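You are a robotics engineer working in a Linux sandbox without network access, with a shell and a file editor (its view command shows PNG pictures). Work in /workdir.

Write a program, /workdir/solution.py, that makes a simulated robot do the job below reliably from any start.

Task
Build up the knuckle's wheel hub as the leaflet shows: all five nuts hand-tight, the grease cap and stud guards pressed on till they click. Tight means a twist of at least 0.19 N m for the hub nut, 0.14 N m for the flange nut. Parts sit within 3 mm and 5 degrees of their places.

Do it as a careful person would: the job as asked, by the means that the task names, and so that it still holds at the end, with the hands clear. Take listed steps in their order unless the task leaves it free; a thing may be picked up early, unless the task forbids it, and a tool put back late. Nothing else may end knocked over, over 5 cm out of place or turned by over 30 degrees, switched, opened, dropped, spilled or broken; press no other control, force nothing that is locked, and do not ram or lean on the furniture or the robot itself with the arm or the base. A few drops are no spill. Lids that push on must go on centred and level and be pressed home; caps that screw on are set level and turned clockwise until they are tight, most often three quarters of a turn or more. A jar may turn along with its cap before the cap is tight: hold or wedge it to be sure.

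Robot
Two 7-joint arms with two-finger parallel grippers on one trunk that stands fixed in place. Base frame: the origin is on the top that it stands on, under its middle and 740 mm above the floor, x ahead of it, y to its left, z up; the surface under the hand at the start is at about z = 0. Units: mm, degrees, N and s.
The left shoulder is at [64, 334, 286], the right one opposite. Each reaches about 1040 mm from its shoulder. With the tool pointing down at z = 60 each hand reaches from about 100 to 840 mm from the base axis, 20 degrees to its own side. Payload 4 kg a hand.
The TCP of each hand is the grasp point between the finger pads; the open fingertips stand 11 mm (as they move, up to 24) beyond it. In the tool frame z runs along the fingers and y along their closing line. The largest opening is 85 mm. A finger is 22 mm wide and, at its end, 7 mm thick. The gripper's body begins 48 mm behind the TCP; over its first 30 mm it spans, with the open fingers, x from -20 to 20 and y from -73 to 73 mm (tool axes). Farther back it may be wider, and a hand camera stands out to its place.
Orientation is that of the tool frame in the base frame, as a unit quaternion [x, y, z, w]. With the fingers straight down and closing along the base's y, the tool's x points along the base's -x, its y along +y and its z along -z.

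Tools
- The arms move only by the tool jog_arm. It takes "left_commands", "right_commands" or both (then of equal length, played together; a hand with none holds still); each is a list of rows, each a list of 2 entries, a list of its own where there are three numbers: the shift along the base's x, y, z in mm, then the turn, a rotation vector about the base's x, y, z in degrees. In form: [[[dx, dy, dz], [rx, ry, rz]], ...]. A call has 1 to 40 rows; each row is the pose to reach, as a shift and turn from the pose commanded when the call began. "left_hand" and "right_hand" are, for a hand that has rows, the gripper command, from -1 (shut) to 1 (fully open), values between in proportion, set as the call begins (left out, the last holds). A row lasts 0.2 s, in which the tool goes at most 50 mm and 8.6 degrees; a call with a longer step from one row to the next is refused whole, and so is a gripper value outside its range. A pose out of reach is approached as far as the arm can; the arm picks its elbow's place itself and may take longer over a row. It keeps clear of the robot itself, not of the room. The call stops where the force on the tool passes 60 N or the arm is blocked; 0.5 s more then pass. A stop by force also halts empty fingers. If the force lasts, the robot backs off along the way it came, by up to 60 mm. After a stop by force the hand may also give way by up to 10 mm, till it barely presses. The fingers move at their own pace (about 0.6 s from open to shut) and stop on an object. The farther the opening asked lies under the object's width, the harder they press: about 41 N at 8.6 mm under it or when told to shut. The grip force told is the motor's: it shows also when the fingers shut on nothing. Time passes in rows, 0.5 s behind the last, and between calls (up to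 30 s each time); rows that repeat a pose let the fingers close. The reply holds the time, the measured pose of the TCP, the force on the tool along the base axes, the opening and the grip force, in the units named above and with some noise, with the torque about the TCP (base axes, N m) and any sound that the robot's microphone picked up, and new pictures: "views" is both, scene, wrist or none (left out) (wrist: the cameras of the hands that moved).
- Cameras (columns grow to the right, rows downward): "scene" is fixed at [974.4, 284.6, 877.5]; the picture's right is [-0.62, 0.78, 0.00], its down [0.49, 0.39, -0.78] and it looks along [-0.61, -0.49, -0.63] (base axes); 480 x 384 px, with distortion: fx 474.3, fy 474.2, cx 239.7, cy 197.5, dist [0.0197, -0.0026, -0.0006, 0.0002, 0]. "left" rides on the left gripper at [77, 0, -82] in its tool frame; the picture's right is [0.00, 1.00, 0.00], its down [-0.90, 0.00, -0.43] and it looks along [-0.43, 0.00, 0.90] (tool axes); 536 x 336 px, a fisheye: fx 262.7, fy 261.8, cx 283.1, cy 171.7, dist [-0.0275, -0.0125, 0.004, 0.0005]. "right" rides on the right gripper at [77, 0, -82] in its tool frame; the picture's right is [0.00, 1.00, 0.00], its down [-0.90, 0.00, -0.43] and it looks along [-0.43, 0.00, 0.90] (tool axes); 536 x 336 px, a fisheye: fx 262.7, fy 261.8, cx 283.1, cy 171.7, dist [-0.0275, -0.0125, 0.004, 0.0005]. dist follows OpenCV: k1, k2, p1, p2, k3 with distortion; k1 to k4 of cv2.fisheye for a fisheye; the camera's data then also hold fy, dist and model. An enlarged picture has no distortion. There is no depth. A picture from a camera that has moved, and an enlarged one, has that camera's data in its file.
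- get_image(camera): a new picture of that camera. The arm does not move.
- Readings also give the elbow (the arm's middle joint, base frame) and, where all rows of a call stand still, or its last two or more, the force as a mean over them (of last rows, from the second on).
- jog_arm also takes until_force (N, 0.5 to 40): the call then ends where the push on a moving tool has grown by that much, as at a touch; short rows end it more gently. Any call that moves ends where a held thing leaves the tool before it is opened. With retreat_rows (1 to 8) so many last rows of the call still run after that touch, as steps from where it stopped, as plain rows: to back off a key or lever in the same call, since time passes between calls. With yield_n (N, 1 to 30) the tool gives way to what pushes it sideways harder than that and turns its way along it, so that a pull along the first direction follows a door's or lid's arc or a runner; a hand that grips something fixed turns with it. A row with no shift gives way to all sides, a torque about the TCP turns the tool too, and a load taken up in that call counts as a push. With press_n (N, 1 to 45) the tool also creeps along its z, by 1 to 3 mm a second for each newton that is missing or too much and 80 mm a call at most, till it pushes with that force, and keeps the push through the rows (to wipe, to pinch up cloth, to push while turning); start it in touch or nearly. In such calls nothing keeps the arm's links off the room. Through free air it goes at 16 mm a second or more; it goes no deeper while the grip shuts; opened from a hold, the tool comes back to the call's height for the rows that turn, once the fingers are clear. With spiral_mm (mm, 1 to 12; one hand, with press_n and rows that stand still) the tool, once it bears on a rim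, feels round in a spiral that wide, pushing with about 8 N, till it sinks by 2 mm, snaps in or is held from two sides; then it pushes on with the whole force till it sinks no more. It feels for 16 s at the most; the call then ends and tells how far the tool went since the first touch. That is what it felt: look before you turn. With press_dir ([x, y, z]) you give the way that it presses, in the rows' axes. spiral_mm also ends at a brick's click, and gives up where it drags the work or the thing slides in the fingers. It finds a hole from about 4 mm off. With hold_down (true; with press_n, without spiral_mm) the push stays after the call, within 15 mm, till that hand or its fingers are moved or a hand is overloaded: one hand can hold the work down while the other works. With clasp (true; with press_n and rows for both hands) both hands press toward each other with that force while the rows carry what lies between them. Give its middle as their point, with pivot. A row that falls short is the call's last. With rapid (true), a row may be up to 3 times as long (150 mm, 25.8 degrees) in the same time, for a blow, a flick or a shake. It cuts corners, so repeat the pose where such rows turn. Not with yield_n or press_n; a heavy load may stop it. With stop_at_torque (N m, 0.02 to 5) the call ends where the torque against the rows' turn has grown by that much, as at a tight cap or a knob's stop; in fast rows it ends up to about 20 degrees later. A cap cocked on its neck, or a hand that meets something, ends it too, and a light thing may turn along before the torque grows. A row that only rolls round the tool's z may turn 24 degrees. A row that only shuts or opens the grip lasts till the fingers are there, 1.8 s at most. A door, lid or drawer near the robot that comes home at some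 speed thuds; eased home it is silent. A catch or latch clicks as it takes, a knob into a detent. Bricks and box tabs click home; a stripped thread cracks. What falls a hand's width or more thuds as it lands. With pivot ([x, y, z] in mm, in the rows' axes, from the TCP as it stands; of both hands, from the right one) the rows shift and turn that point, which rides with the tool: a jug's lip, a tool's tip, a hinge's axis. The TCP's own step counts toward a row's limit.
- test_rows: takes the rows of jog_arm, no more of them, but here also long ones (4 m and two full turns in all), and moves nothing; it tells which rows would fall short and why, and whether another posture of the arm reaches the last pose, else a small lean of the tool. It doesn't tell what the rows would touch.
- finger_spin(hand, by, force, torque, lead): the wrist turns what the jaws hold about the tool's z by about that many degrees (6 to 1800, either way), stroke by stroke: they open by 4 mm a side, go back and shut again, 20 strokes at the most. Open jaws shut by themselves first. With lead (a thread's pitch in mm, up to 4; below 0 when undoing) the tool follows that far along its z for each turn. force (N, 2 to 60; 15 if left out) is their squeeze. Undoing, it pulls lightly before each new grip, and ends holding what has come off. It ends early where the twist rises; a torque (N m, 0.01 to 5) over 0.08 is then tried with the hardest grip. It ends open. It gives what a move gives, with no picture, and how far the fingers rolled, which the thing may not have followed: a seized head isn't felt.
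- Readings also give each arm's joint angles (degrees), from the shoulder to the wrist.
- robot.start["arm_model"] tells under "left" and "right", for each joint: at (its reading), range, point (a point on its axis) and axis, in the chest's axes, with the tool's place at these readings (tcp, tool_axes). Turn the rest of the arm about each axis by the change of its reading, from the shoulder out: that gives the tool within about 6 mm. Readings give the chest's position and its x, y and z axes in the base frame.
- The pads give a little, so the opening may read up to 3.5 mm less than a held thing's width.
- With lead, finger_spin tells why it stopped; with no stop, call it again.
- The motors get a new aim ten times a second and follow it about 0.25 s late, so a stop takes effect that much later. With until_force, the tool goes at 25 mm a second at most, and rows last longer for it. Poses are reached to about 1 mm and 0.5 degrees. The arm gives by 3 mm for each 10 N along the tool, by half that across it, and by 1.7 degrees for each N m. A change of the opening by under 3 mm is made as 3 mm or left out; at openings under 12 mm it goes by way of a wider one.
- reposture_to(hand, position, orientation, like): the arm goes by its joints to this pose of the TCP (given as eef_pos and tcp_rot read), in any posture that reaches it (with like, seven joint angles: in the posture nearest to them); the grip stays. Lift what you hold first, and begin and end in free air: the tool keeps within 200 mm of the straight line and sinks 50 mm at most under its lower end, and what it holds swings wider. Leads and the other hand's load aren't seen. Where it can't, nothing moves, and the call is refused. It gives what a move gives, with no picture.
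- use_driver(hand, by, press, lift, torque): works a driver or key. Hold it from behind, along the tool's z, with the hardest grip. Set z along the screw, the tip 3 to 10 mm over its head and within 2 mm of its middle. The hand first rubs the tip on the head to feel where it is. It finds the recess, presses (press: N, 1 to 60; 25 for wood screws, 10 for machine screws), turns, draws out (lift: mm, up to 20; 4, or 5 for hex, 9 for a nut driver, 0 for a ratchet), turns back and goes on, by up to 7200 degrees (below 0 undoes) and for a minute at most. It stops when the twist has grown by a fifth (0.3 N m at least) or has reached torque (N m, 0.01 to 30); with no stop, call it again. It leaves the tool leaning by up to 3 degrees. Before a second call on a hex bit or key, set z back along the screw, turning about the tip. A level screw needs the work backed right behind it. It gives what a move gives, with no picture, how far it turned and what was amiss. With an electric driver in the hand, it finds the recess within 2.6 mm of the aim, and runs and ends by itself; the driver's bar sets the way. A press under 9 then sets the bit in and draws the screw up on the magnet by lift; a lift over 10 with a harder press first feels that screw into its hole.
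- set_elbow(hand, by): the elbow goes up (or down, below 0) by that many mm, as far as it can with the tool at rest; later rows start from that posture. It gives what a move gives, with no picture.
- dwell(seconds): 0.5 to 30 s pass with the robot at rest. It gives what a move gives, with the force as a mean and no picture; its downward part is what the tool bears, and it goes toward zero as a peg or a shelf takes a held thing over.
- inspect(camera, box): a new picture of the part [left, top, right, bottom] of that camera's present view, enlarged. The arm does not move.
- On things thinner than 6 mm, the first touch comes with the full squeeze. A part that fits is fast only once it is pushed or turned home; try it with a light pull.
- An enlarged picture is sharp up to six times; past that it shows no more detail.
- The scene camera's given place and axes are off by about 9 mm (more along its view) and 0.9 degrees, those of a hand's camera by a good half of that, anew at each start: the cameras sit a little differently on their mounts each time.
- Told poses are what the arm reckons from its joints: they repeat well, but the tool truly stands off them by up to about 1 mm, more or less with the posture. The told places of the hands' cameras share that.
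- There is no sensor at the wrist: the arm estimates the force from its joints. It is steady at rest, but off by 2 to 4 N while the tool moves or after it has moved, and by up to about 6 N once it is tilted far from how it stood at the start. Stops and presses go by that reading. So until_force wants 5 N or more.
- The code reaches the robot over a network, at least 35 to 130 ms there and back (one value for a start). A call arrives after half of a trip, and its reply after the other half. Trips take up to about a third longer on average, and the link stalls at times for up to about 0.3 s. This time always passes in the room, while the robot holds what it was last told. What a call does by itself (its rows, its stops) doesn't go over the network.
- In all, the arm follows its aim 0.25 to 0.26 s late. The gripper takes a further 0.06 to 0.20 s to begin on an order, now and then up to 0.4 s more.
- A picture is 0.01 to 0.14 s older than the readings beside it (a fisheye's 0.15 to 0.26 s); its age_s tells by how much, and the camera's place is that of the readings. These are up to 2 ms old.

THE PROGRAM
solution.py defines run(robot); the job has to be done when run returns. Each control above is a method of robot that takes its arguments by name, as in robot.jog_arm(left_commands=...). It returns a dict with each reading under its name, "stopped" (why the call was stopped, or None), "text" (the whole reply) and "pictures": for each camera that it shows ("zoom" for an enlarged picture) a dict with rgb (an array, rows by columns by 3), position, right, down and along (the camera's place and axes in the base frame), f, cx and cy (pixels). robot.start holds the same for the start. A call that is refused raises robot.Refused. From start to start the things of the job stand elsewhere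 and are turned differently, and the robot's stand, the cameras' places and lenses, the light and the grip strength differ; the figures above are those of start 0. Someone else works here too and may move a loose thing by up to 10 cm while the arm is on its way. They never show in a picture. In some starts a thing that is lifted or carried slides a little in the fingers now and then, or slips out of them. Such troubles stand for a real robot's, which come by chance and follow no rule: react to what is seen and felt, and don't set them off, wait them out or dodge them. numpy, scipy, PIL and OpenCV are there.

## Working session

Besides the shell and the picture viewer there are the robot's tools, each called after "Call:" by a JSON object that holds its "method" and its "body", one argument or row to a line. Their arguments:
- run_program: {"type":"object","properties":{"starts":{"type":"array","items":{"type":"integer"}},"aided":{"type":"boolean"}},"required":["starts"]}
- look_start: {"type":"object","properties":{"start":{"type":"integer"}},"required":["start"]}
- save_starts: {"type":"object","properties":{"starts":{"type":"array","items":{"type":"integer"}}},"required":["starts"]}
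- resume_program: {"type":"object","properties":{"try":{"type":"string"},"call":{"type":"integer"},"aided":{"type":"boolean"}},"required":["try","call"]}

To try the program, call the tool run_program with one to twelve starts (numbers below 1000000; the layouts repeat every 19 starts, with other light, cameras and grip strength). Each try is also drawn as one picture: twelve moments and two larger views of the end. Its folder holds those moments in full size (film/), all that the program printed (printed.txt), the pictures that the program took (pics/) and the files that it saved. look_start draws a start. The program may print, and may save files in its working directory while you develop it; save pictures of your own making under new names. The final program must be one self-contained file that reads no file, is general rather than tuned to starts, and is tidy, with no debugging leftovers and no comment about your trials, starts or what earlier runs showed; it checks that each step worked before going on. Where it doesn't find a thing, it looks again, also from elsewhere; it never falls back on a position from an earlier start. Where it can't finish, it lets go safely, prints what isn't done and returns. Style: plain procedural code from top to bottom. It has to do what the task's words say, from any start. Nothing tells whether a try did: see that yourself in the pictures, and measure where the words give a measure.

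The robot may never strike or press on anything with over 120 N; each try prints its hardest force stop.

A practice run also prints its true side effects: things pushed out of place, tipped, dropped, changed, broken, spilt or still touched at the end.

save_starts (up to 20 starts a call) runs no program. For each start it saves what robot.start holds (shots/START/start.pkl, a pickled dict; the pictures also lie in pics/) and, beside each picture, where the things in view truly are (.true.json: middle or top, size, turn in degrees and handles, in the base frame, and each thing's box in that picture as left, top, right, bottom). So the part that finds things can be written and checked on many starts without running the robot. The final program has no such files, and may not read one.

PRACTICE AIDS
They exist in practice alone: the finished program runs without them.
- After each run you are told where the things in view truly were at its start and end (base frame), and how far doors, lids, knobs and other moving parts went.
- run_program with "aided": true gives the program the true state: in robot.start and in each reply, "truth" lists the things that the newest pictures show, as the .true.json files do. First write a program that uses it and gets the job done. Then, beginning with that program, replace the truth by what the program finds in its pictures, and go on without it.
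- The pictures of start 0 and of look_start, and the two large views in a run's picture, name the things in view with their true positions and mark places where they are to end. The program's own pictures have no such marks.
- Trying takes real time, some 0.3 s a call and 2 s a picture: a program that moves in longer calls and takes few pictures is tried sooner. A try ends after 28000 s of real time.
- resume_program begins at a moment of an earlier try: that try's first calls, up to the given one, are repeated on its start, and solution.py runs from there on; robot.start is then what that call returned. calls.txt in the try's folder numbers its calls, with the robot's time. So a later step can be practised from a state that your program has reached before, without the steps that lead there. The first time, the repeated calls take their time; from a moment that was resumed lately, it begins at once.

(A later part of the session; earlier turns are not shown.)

```bash
cd /workdir; wc -l src/*; cat src/07_models.py src/40_planning.py
```

```text
   28 src/00_head.py
   56 src/02_frames.py
  127 src/05_shapes.py
  133 src/07_models.py
  199 src/10_motion.py
  176 src/20_camera.py
   64 src/30_knuckle.py
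  262 src/35_finding.py
  286 src/40_planning.py
  487 src/50_steps.py
   23 src/60_run.py
 1841 total

# ---------------------------------------------------------------- the things of the job

def eared(radius, ears, ear_radius, root, low, high):
    """A round flange with tapering ears."""
    return [rod(radius, low, high)] + [
        prism([*circle(ear_radius, 20, at), *circle(root, 2, first=heading(at) + 90)], low, high) for at in ears]


def hexagon(across_flats, low, high, at=(0, 0), first=0.0):
    return prism(circle(across_flats / np.sqrt(3), 6, at, first), low, high)


def mirrored(corners, low, high):
    return prism(corners + [(-x, y) for x, y in corners], low, high)


def bolted(half_x, half_y):
    """The foot plate of a fixture with its two bolts."""
    return [block(-half_x, half_x, -half_y, half_y, 0, 4)] + [rod(5.4, 4, 8, (0, s * (half_y - 7.6))) for s in (1, -1)]


STUDS = four(36, 43)
WHEEL_STUDS = four(34.6, 34.6)
EARS = [(90, 66), (90, -62)]

# A part's frame has z along its axis, pointing up once it is fitted. "rests" are the tilts at which it can lie
# on the bench; "period" is the turn after which it looks the same (0 for round parts).
SHAPES = {
    'bush': make_shape(
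        [lathe([(4.6, 0), (5.6, 1), (5.6, 20), (10, 20), (10, 29.2), (9.2, 30)])], [rod(3.2, 0, 30)],
        colour='gold', rests=(0, 78, 90, 180), period=0),
    'sensor': make_shape(
        [lathe([(3.7, 0), (3.7, 14), (8, 14), (8, 26.4), (6, 28), (6, 38)])], [rod(3.8, 30, 38)],
        colour='blue', bare=14, rests=(0, 90, 180), period=0),
    'shield': make_shape(
        [rod(68, 0, 2), prism([(0, 0), *circle(99.2, 33, first=50, span=160)], 0, 16)],
        [rod(39, 0, 2), rod(96.8, 2, 16)] + [rod(5.7, 0, 2, at[::-1]) for at in STUDS], 2.5,
        colour='grey', rests=(0,), period=360),
    'bearing': make_shape(
        [lathe([(31, 0), (31, 25.3), (26, 25.3), (26, 43), (25.2, 44), (21.7, 44), (21.7, 47.2), (21.1, 48)])]
        + eared(39, [at[::-1] for at in STUDS], 12, 24, 25.3, 30.6),
        [rod(18.5, 0, 48)] + [rod(5.7, 25.3, 30.6, at[::-1]) for at in STUDS], 2.0,
        colour='grey', rests=(0, 180), period=180),
    'flange nut': make_shape(
        [lathe([(10.5, 0), (10.5, 0.5), (8.4, 2.4)]), hexagon(16.6, 1.5, 13, first=30)], [rod(6, 0, 13)],
        colour='grey', rests=(0, 90, 180), period=60),
    'seal': make_shape([rod(28.5, 0, 8)], [rod(22, 0, 8)], 2.0, colour='red', rests=(0, 18), period=0),
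    'hub': make_shape(
        [lathe([(18, 0), (18, 48), (23, 48), (23, 61.7), (22.2, 62.5), (19, 62.5), (19, 66)])]
        + eared(30.1, WHEEL_STUDS, 10.4, 19.8, 48, 54.4) + [lathe([(6, 54), (6, 74.4), (4.6, 76.2)], at) for at in WHEEL_STUDS],
        [rod(11.5, 0, 64.3), rod(17.2, 64.3, 66)], 2.0, colour='grey', rests=(0, 57, 180), period=90),
    'washer': make_shape([rod(16, 0, 3)], [rod(8.5, 0, 3)], 1.5, colour='bright', rests=(0, 22), period=0),
    'hub nut': make_shape([hexagon(24, 0, 13, first=30)], [rod(8.6, 0, 13)], colour='gold', rests=(0, 90), period=60),
    'cap': make_shape(
        [lathe([(21.6, 0), (21.6, 21), (20, 24)])], [rod(19.6, 0, 20)], 1.5, colour='grey', rests=(0, 90, 180), period=0),
    'guard': make_shape(
        [lathe([(8.55, 0), (8.55, 22.1), (8.55, 23.9), (7.45, 25.1)])], [lathe([(7.1, 0), (6.15, 1), (6.15, 22)])],
        colour='yellow', seam=22.1, rests=(0, 90, 180), period=0),
    'hub holder': make_shape(
        [block(-28, 28, -28, 28, 4, 28)] + bolted(28, 44), [rod(19.3, 4, 28)], 2.0,
        colour='grey', rests=(0,), period=180),
    'rack': make_shape(
        [block(-13, 13, -60, 60, 4, 27)] + bolted(13, 76), [rod(5.5, 7, 27, (0, y)) for y in (-42, 0, 42)], 2.0,
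        colour='grey', rests=(0,), period=180),
    'washer rest': make_shape(
        [block(-15, 15, -7, 7, 4, 12)] + bolted(17.5, 24), [], 1.5,
        colour='grey', rests=(0,), period=180),
}
NUTS = ('flange nut', 'hub nut')
FIXTURES = ('hub holder', 'rack', 'washer rest')
BORE_LEVEL, REST_LEVEL = 4.0, 12.0
SHELVES = {'hub holder': (BORE_LEVEL, 20), 'washer rest': (REST_LEVEL, 13)}  # height and radius on which a part rests

SPINDLE = make_shape([lathe([(11, 232), (11, 271), (8, 275.8), (8, 290.3), (6.6, 292)])]
                     + [lathe([(5, 232), (5, 250.2), (3.6, 252)], at) for at in STUDS])
PLATE = make_shape([block(-190, 68, -139, 126, 0, 10)], spacing=3.0)
KNUCKLE = make_shape(
    [rod(7, 10, 16, (x, y)) for x in (-178, 57) for y in (-126, 113)]
    + [rod(25, 10, 150), rod(15, 10, 165, (25, -115)), block(-58, 58, 68, 110, 10, 42), rod(60, 226, 229),
       mirrored([(14, 129), (30, 122), (42, 95), (42, 55)], 40, 80), mirrored([(30, 120), (47, 106), (52, 30)], 80, 104),
       mirrored([(42, 113), (55, 95), (56, 20)], 104, 135), mirrored([(48, 105), (57, 90), (60, 0)], 135, 170),
       prism([(-56, 94), (56, 94), (80, 50), (80, -60), (55, -80), (-66, -80), (-75, -20)], 150, 224),
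       prism([(-149, -62), (-149, -100), (-60, -85), (-60, 5)], 150, 195),
       prism([(-112, -48), (-100, -74), (-60, -80), (-60, 0)], 195, 214),
       prism([(-40, -85), (55, -75), (50, -143), (5, -143)], 160, 216)]
    + [rod(16, 186, 224, at) for at in EARS], spacing=3.0)
TRUNK = make_shape(
    [rod(54, 0, 85), block(-110, 76, -37, 37, 80, 108), rod(25, 100, 800, (8, 0))]
    + [lathe([(48, 0), (48, 150), (72, 210), (72, 340)], at[:2]) for at in SHOULDER.values()], spacing=4.0)
IDLE_ARM = make_shape([rod(70, 55, 300)], spacing=12.0)

# How a part is held: the height of the fingertips on it from above, the height at which it is held from the side,
# its width, and the places (x, y, turn of the hand).
ALL_ROUND = [(0, 0, yaw) for yaw in range(0, 360, 15)]
GRIPS = {
    'bush': (16, 27, 20, ALL_ROUND),
    'sensor': (14.5, 22, 16, ALL_ROUND),
    'shield': (3.5, 11, 3, [(*at, heading(at) + side) for at in circle(98, 7, first=85, span=90) for side in (90, -90)]),
    'bearing': (32, 39, 52, ALL_ROUND),
    'flange nut': (2.5, 9, 19, ALL_ROUND),
    'seal': (1.0, 5, 57, ALL_ROUND),
    'hub': (38, 30, 62, ALL_ROUND),
    'washer': (-2, 0, 32, ALL_ROUND),
    'hub nut': (2, 9, 26, ALL_ROUND),
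    'cap': (3, 14, 43, ALL_ROUND),
    'guard': (3, 15, 17, ALL_ROUND),
}
LEDGES = {'bush': 20, 'washer': 3.4}  # how low the fingertips can go on a seated part, where it is less than in its grip
PINCH = 13
BENCH = np.array([[-50.0, -990.0], [512.0, 390.0]])


def span(kind, held):
    """How far apart the fingers are on a part, which is held across its axis or else by its two ends."""
    return SHAPES[kind]['size'][2] if abs(held[1, 2]) > 0.7 else GRIPS[kind][2]


def tip_reach(width):
    """How far the fingertips stand beyond the TCP at this opening."""
    return 24.2 - 0.94 * (57.15 - np.sqrt(57.15 ** 2 - (width / 2 - 4.9) ** 2))


def gripper_boxes(width):
    """The hand as boxes in the tool frame: low and high corners."""
    half, tip = width / 2, tip_reach(width)
    finger = [(11, half, half + 7, tip - 38, tip), (11, half, half + 13.5, tip - 46, tip - 6),
              (15, half - 1, half + 26, tip - 50, tip - 39), (16, half - 1, min(half + 43, 74), tip - 66, tip - 45),
              (20, half - 1, min(half + 58, 74), -80, tip - 64)]
    boxes = [[(-x, min(s * a, s * b), low), (x, max(s * a, s * b), high)] for x, a, b, low, high in finger for s in (1, -1)]
    return np.array(boxes + [[(-20, -45, -102), (20, 45, -48)], [(-56, -20, -125), (-20, 20, -84)],
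                             [(30, -24, -130), (101, 24, -84)], [(30, -48, -180), (82, 48, -148)]])



# ---------------------------------------------------------------- planning grasps and ways

def low_to_high(points):
    return points[np.argsort(points[:, 2])]


def surroundings(*ignored):
    """Points on everything that the arm must keep clear of, from low to high."""
    bodies = [(shape, world['knuckle']) for shape in (KNUCKLE, SPINDLE, PLATE)]
    bodies += [(TRUNK, np.eye(4)), (IDLE_ARM, frame(shoulder() * [1, -1, 1]))]
    bodies += [(SHAPES[thing['kind']], thing['pose']) for thing in things + fitted
               if not any(thing is other for other in ignored)]
    points = low_to_high(np.vstack([placed(pose, shape['skin']) for shape, pose in bodies]))
    tall = points[(points[:, 2] > 150) & (np.hypot(*(points - shoulder())[:, :2].T) > 80)]
    return dict(points=points, tree=cKDTree(points), tall=cKDTree(tall))


def box_corners(pose, boxes):
    return placed(pose, [(x, y, z) for box in boxes for x in box[:, 0] for y in box[:, 1] for z in box[:, 2]])


def hand_room(pose, width, points):
    """The least distance of the hand from the points, less an allowance for all but the fingers; 20 at most."""
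    boxes = gripper_boxes(width)
    lows = pose[2, 3] + (boxes * pose[2, :3]).min(1).sum(1)
    body = boxes[:, 1, 2] < -10
    local = (points[np.searchsorted(points[:, 2], lows.min() - 24):] - pose[:3, 3]) @ pose[:3, :3]
    local = local[(np.abs(local[:, 1]) < 100) & (np.abs(local[:, 0] - 22) < 105) & (local[:, 2] > -WRIST_TO_TCP)]
    wrist = np.hypot(*local[local[:, 2] < -95, :2].T).min(initial=99) - 44
    room = min(20.0, min(lows[body].min(), wrist) - world['spare'])
    for (low, high), spare in zip(boxes, world['spare'] * body):
        near = local[(local[:, 2] > low[2] - 24) & (local[:, 2] < high[2] + 24)]
        outside = np.maximum(np.maximum(low - near, near - high), 0)
        room = min(room, np.sqrt(np.einsum('ij,ij->i', outside, outside).min(initial=999)) - spare)
    return room


def arm_room(pose, scene, load):
    """The lesser of the room to the joint limits (degrees) and of the arm's links to tall things and the load (mm)."""
    margin = joints_for(pose)[1]
    if margin <= 0:
        return margin
    elbow = elbow_of(pose)
    links = np.vstack([np.linspace(shoulder(), elbow, 14)[3:], np.linspace(elbow, wrist_of(pose), 12)])
    room = min(margin - 3, scene['tall'].query(links, distance_upper_bound=100)[0].min() - 52 - world['spare'])
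    return room if load is None else min(room, cdist(links, placed(pose, load[::4])).min(initial=200) - 85)


def crowding(room):
    """The cost of passing with so little room."""
    return np.inf if room < 1 else max(0.0, 6 / room - 0.5)


def way_cost(poses, width, scene, load=None, bound=np.inf):
    """The cost of the tightest place on a way. A load is a cloud of points in the tool's frame."""
    cost = 0.0
    for pose in poses[::4] + poses[2::4] + poses[1::2]:
        room = min(arm_room(pose, scene, load), hand_room(pose, width, scene['points']))
        if load is not None:
            room = min(room, scene['tree'].query(placed(pose, load), distance_upper_bound=30)[0].min(initial=30) - 2)
        cost = max(cost, crowding(room))
        if cost >= bound:
            return np.inf
    return cost


def load_of(kind, held):
    skin = SHAPES[kind]['skin']
    return placed(held, skin[::1 + len(skin) // 500])


def way_out(grasp, kind, held, scene, bound, outlet=None):
    """The best way up from a grasp to its perch, and its cost. Its first three steps lift the part, which comes off
    the knuckle by its outlet; then it may draw back or aside. The open fingers pass the resting part on this way."""
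    width, load = span(kind, held) + 10, load_of(kind, held)
    own = low_to_high(placed(grasp @ held, SHAPES[kind]['skin']))
    if hand_room(grasp, width, own) <= 0.3:
        if not world['held']:
            return None, bound
        own = own[:0]  # a part that sits askew in the fingers has to be let go all the same
    back = [-far * grasp[:3, 2] for far in (70, 130)]
    sides = [np.r_[side, up] for far, up in ((50, 25), (110, 25), (30, 150)) for side in circle(far, 8)]
    starts = [(30 * Z if outlet is None else outlet, [np.zeros(3), *back, *sides])]
    if outlet is None and level_at((grasp @ held)[:2, 3]) != BORE_LEVEL:
        starts += [(up * Z, back) for up in (12, 3)]
    free = load[scene['tree'].query(placed(grasp, load))[0] > 8] if outlet is None else None
    least = max(way_cost([grasp], opening, scene, bound=bound) for opening in (width, width - 10))
    best = None
    for up, escapes in starts if least < bound else ():
        lift = [shifted(grasp, up * k / 3) for k in (1, 2, 3)]
        lifting = max(least, way_cost(lift, width, scene, free, bound))
        for escape in escapes if all(hand_room(pose, width, own) > 0.3 for pose in lift) else ():
            extra = np.linalg.norm(escape) / 300 + max(0, 25 - np.linalg.norm(up)) / 30
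            extra += np.clip(grasp[0, 3] + escape[0] + 30 - BENCH[1, 0], 0, max(0, escape[0])) / 40
            if lifting + extra >= bound:
                continue
            aside = line(lift[-1], shifted(lift[-1], escape), 15)
            rest = aside[-1:] + arc(aside[-1], perch(aside[-1]), 22)
            cost = max(lifting, way_cost(aside[:-1], width, scene, free, bound - extra))
            cost = max(cost, way_cost(rest, width, scene, load, (bound - extra) * np.isfinite(cost))) + extra
            if cost < bound and all(hand_room(pose, width, own) > 0.3 for pose in aside + rest[:4]):
                best, bound = [grasp] + lift + aside[:-1] + rest, cost
    return best, bound


def variants_of(thing, pads, from_above):
    """Other places of the finger pads on a part, each with its extra cost: off centre, higher, canted, at an end."""
    tips, waist, width, _ = GRIPS[thing['kind']]
    axis, length = thing['pose'][:3, 2], SHAPES[thing['kind']]['size'][2]
    if thing['kind'] in LARGE:
        return [(1.5, shifted(pads, -down * axis)) for down in (8, 16) if thing['kind'] == 'hub' and not from_above]
    variants = [(1.5, shifted(pads, side * pads[:3, 1] + abs(side * pads[2, 1]) * Z)) for side in (3, -3)]
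    if thing['kind'] == 'washer':
        return variants + [(up, shifted(pads, up * axis)) for up in (1.5, 3)]
    if abs(axis[2]) > 0.35:
        variants += [(1.5, shifted(pads, side * np.cross(pads[:3, 1], axis))) for side in (5, -5)]
    if from_above:
        rises = [(0.7 * (waist - tips), 0)] + [(abs(cant) / 4, cant) for cant in (12, -12, 24, -24) if width < 25]
        variants += [(max(1, abs(cant) / 8) + (12 / (length - tips - up)) ** 2, shifted(pads, up * axis) @ frame(axes=turn(X, cant)))
                     for up, cant in rises]
    height, half = (pads[:3, 3] - thing['pose'][:3, 3]) @ axis, 11 * np.abs(axis @ pads[:3, [0, 2]]).sum()
    ends = [(7, length - 7 + half)] if from_above else [(hold, hold - half) for hold in (16, 6, 3)]
    return variants + [(2.5 + 30 / hold, shifted(pads, (end - height) * axis)) for hold, end in ends if length > 20]


def endwise_grasps(thing):
    """Tool poses that hold a lying part by its two ends, for when it has rolled against something."""
    shape, axis = SHAPES[thing['kind']], thing['pose'][:3, 2]
    for yaw, askew, lean, side, depth in product((90, -90), (0, 12, -12), range(-64, 65, 8), range(-9, 10, 3), (7, 4, 1)):
        pads = frame(placed(thing['pose'], shape['middle']), facing_down(heading(axis) + yaw + askew, lean))
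        yield (3 + abs(askew) / 8 + abs(lean) / 25 + abs(side) / 7 + 4 / depth,
               pads @ frame([side, 0, depth - tip_reach(shape['size'][2])]))


def grasps_of(thing):
    """Tool poses that hold a thing without touching what it rests on, each with a cost for being awkward."""
    kind = thing['kind']
    tips, waist, width, places = GRIPS[kind]
    floor = 1.0 + 10.0 * (level_under(thing) == 10)
    fingers, back = gripper_boxes(width)[:4], frame((11 - tip_reach(width)) * Z)
    grasps = []
    for (x, y, yaw), lean in product(places, range(-180, 180, 5)):
        axes = facing_down(yaw, lean)
        slant = angle_between(thing['pose'][:3, :3] @ axes[:, 2], -Z)
        incline = abs(thing['pose'][2, :3] @ axes[:, 1])
        if slant > 68 or incline > 0.3:
            continue
        cost = slant / 60 + max(0, slant - 50) / 10 + abs(lean) / 25 + 0.3 * (lean != 0) + 3 * incline
        cost += abs(wrapped(yaw - 30, 60)) / 30 * (kind in NUTS)
        cost += 8 * (abs(lean) > 140)  # held from its foot, a part can only be set down on its head again
        if kind == 'shield':
            cost += abs(wrapped(heading([x, y]) - 130)) / 60
        if kind == 'washer' and lean:  # only the fingers' low corners catch it
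            x, y = max(0, 11 - 60 / abs(lean)) * np.sign(axes[2, 0]) * axes[:2, 0] - 11 * axes[:2, 2]
            cost += 5
        from_above = thing['pose'][2, 2] > 0.35 and abs(lean) < 70
        height = tips + 11 * (abs(axes[2, 2]) + abs(axes[2, 0])) if from_above else waist
        pads = thing['pose'] @ frame([x, y, height], axes)
        for extra, option in [(0.0, pads)] + variants_of(thing, pads, from_above):
            rise = max(0.0, floor - (option @ back)[2, 3] - (fingers * option[2, :3]).min(1).sum(1).min())
            if rise < 14:
                grasps.append((cost + extra, shifted(option, rise * Z) @ back))
    if abs(thing['pose'][2, 2]) < 0.35 and kind not in LARGE:
        fingers = gripper_boxes(SHAPES[kind]['size'][2])[:4]
        grasps += [(cost, grasp) for cost, grasp in endwise_grasps(thing) if box_corners(grasp, fingers)[:, 2].min() > floor]
    return grasps


def ways_to_pinch(thing):
    """Ways up from a bush that lies in the holder's bore, where only the fingers' corners reach its head, end to end.
    Their first eight steps lift it out."""
    axis, scene = thing['pose'][:3, 2], surroundings(thing)
    up = turn(np.cross(axis, Z), 90) @ axis
    for lean, sign in product((30, -30, 45, -45, 20, -20), (1, -1)):
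        along = turn(axis, lean) @ -up
        axes = np.c_[np.cross(sign * axis, along), sign * axis, along]
        corner = [-9 * np.sign(axes[2, 0]), 0, tip_reach(PINCH)]
        pinch = frame(placed(thing['pose'], 25 * Z) + 6 * up - axes @ corner, axes)
        clear = shifted(pinch, 16 * up + 30 * Z)
        way = [shifted(pinch, 2 * k * up) for k in range(9)] + [clear] + arc(clear, perch(clear), 22)
        if way_cost(way[8:], PINCH, scene) < 2:
            yield way


def shortfall(kind, held):
    """How far above its seat a part must stay for the fingers to keep off what lies round the seat."""
    tips, _, width, _ = GRIPS[kind]
    return max(0.0, LEDGES.get(kind, tips - 1) - box_corners(np.linalg.inv(held), gripper_boxes(width)[:2])[:, 2].min())


def hover_height(seat):
    """How far above its seat a part is clear of the spindle, the stud or the hole that takes it."""
    on_spindle = np.linalg.norm(seat[:2, 3] - world['knuckle'][:2, 3]) < 10
    return 300 - seat[2, 3] if on_spindle else 30.0


def way_in(kind, seat, held, scene, roll=0.0):
    """The best way up from a seat with the part held like this and the wrist near that roll, the seat as turned
    for it, and the cost."""
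    width = GRIPS[kind][2] + 8
    serves = held[2, 2] < -0.6 and shortfall(kind, held) < 15
    options = []
    for spin in range(0, 360, SHAPES[kind]['period'] if kind in LARGE else 15) if serves else ():
        turned = seat @ upright(0, 0, 0, spin)
        low = turned @ upright(0, 0, shortfall(kind, held)) @ np.linalg.inv(held)
        options.append((abs(arm_terms(low)[5] - roll) / 400 + angle_between(low[:3, 2], -Z) / 200, turned, low))
    best, bound = (None, None), 6.0
    for extra, turned, low in sorted(options, key=lambda option: option[0]):
        if extra >= bound:
            break
        rise = line(low, turned @ upright(0, 0, hover_height(seat)) @ np.linalg.inv(held), 15)
        cost = way_cost([low] + rise, width, scene, bound=4 * (bound - extra)) / 4
        rest = arc(rise[-1], perch(rise[-1]), 30)
        cost = extra + max(cost, way_cost(rest, width, scene, load_of(kind, held), (bound - extra) * np.isfinite(cost)))
        if cost < bound:
            best, bound = ([low] + rise + rest, turned), cost
    return *best, bound


def plan_pick(thing, seat, allowed, limit=AWKWARD, ignored=()):
    """The best way up from a grasp of a thing that costs less than the limit, or None.
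    Grasps that also serve for its seat (if any) come first."""
    kind, scene = thing['kind'], surroundings(thing, *ignored)
    options = [(cost + abs(arm_terms(grasp)[5]) / 1000, grasp) for cost, grasp in grasps_of(thing)]
    best, bound, seat_costs = None, np.inf, {}
    for cost, grasp in sorted(options, key=lambda option: option[0]):
        if cost >= limit or cost + min(seat_costs.values(), default=0) >= bound - 0.05:
            break
        held = np.linalg.inv(grasp) @ thing['pose']
        if joints_for(grasp)[1] < 4 or not allowed(grasp):
            continue
        way, tightness = way_out(grasp, kind, held, scene, min(bound, limit) - cost, thing.get('outlet'))
        if way is None:
            continue
        key = tuple(np.round(held[:3, :3] if kind in LARGE else held[:3, 2], 1).ravel())
        if key not in seat_costs:
            seat_costs[key] = 0.0 if seat is None else way_in(kind, seat, held, scene)[2]
        if cost + tightness + seat_costs[key] < bound:
            best, bound = way, cost + tightness + seat_costs[key]
    return best


def plan_set_down(kind, held):
    """The way up from a free spot of the bench where the held part can rest as upright as may be, or None."""
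    shape, scene, roll = SHAPES[kind], surroundings(), arm_terms(tool())[5]
    spots = np.array([(x, y) for x in range(160, 440, 25) for y in range(-760, 260, 25)], float)
    spots = spots[(np.abs(cdist(spots, [SHOULDER['right'][:2], shoulder()[:2]]) - 465) < 185).all(1)]
    room = np.minimum(cKDTree(scene['points'][:, :2]).query(spots)[0], BENCH[1, 0] - spots[:, 0])
    merit = np.minimum(room, 70 + shape['size'].max() / 2) - 0.04 * np.linalg.norm(spots - tool()[:2, 3], axis=1)
    merit -= sum(8 * (np.linalg.norm(spots - grasp[:2, 3], axis=1) < 80) for grasp in world['tried'][:-1])
    fingers = box_corners(np.linalg.inv(held), gripper_boxes(span(kind, held) + 10)[:4])
    tilts = sorted({*shape['rests'], *(-tilt for tilt in shape['rests'])}, key=abs)
    for tilt, bound, steep in [*product(tilts, (0.3, 1.5), [0.55]), *product(tilts, (1.5, 6), [0.35])]:
        axes = turn(Y, tilt) @ turn(Z, -heading(held[2, :3] + 0.05 * held[0, :3]))
        drop = max(0.0, (shape['hull'] @ axes[2]).min() - (fingers @ axes[2]).min())
        for spot in spots[np.argsort(-merit)[:60:4]] if (axes @ held[2, :3])[2] < -steep and drop < 20 else ():
            rests = [laid(shape, turn(Z, yaw) @ axes, spot, drop) for yaw in range(0, 360, 30)]
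            for rest in sorted(rests, key=lambda rest: abs(arm_terms(rest @ np.linalg.inv(held))[5] - roll)):
                next_grasp = frame([*spot, 40], facing_down(heading(-rest[:3, 2]), -45 * (0 < abs(tilt) < 180)))
                way = way_cost([next_grasp], 50, scene) < bound / 3 and way_out(rest @ np.linalg.inv(held), kind, held, scene, bound)[0]
                if way:
                    return way
    return None


def plan_carry(kind, held, way, goal):
    """A short and low way for the held part: from a pose of the way that it comes up by, over an apex to the goal."""
    scene, load, width = surroundings(), load_of(kind, held), span(kind, held) + 2
    options = []
    for k, above, part, turned in product({*range(0, len(way), 3), len(way) - 1}, (10, 30, 60, 110, 200, 330),
                                          (1.0, 0.8, 0.6, 0.4, 0.2, 0.0), (1.0, 0.5, 0.0)):
        over = shifted(goal, above * Z)
        apex = np.r_[way[k][:2, 3] + part * (over[:2, 3] - way[k][:2, 3]), max(over[2, 3], way[k][2, 3])]
        corners = np.array([way[0][:3, 3], way[k][:3, 3], apex, over[:3, 3], goal[:3, 3]])
        heights = (corners[1:, 2] + corners[:-1, 2]) / 2 + 2 * np.maximum(corners[1:, 0] - 430, 0)
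        if apex[2] < 480:
            options.append((np.linalg.norm(np.diff(corners, axis=0), axis=1) @ heights - turned, k, apex, over, turned))
    for _, k, apex, over, turned in sorted(options, key=lambda option: option[0]):
        apex = frame(apex, pose_from((1 - turned) * arm_terms(way[k]) + turned * arm_terms(over))[:3, :3])
        if way_cost([apex, over, way[k]], width, scene, load, 0.3) < 0.3:
            route = arc(way[k], apex, 25, straight=True) + arc(apex, over, 25, straight=True)
            if way_cost(route, width, scene, load, 0.3) < 0.3:
                return way[:k + 1] + route + line(over, goal, 25)
    return way + arc(way[-1], perch(goal)) + arc(perch(goal), goal)
```

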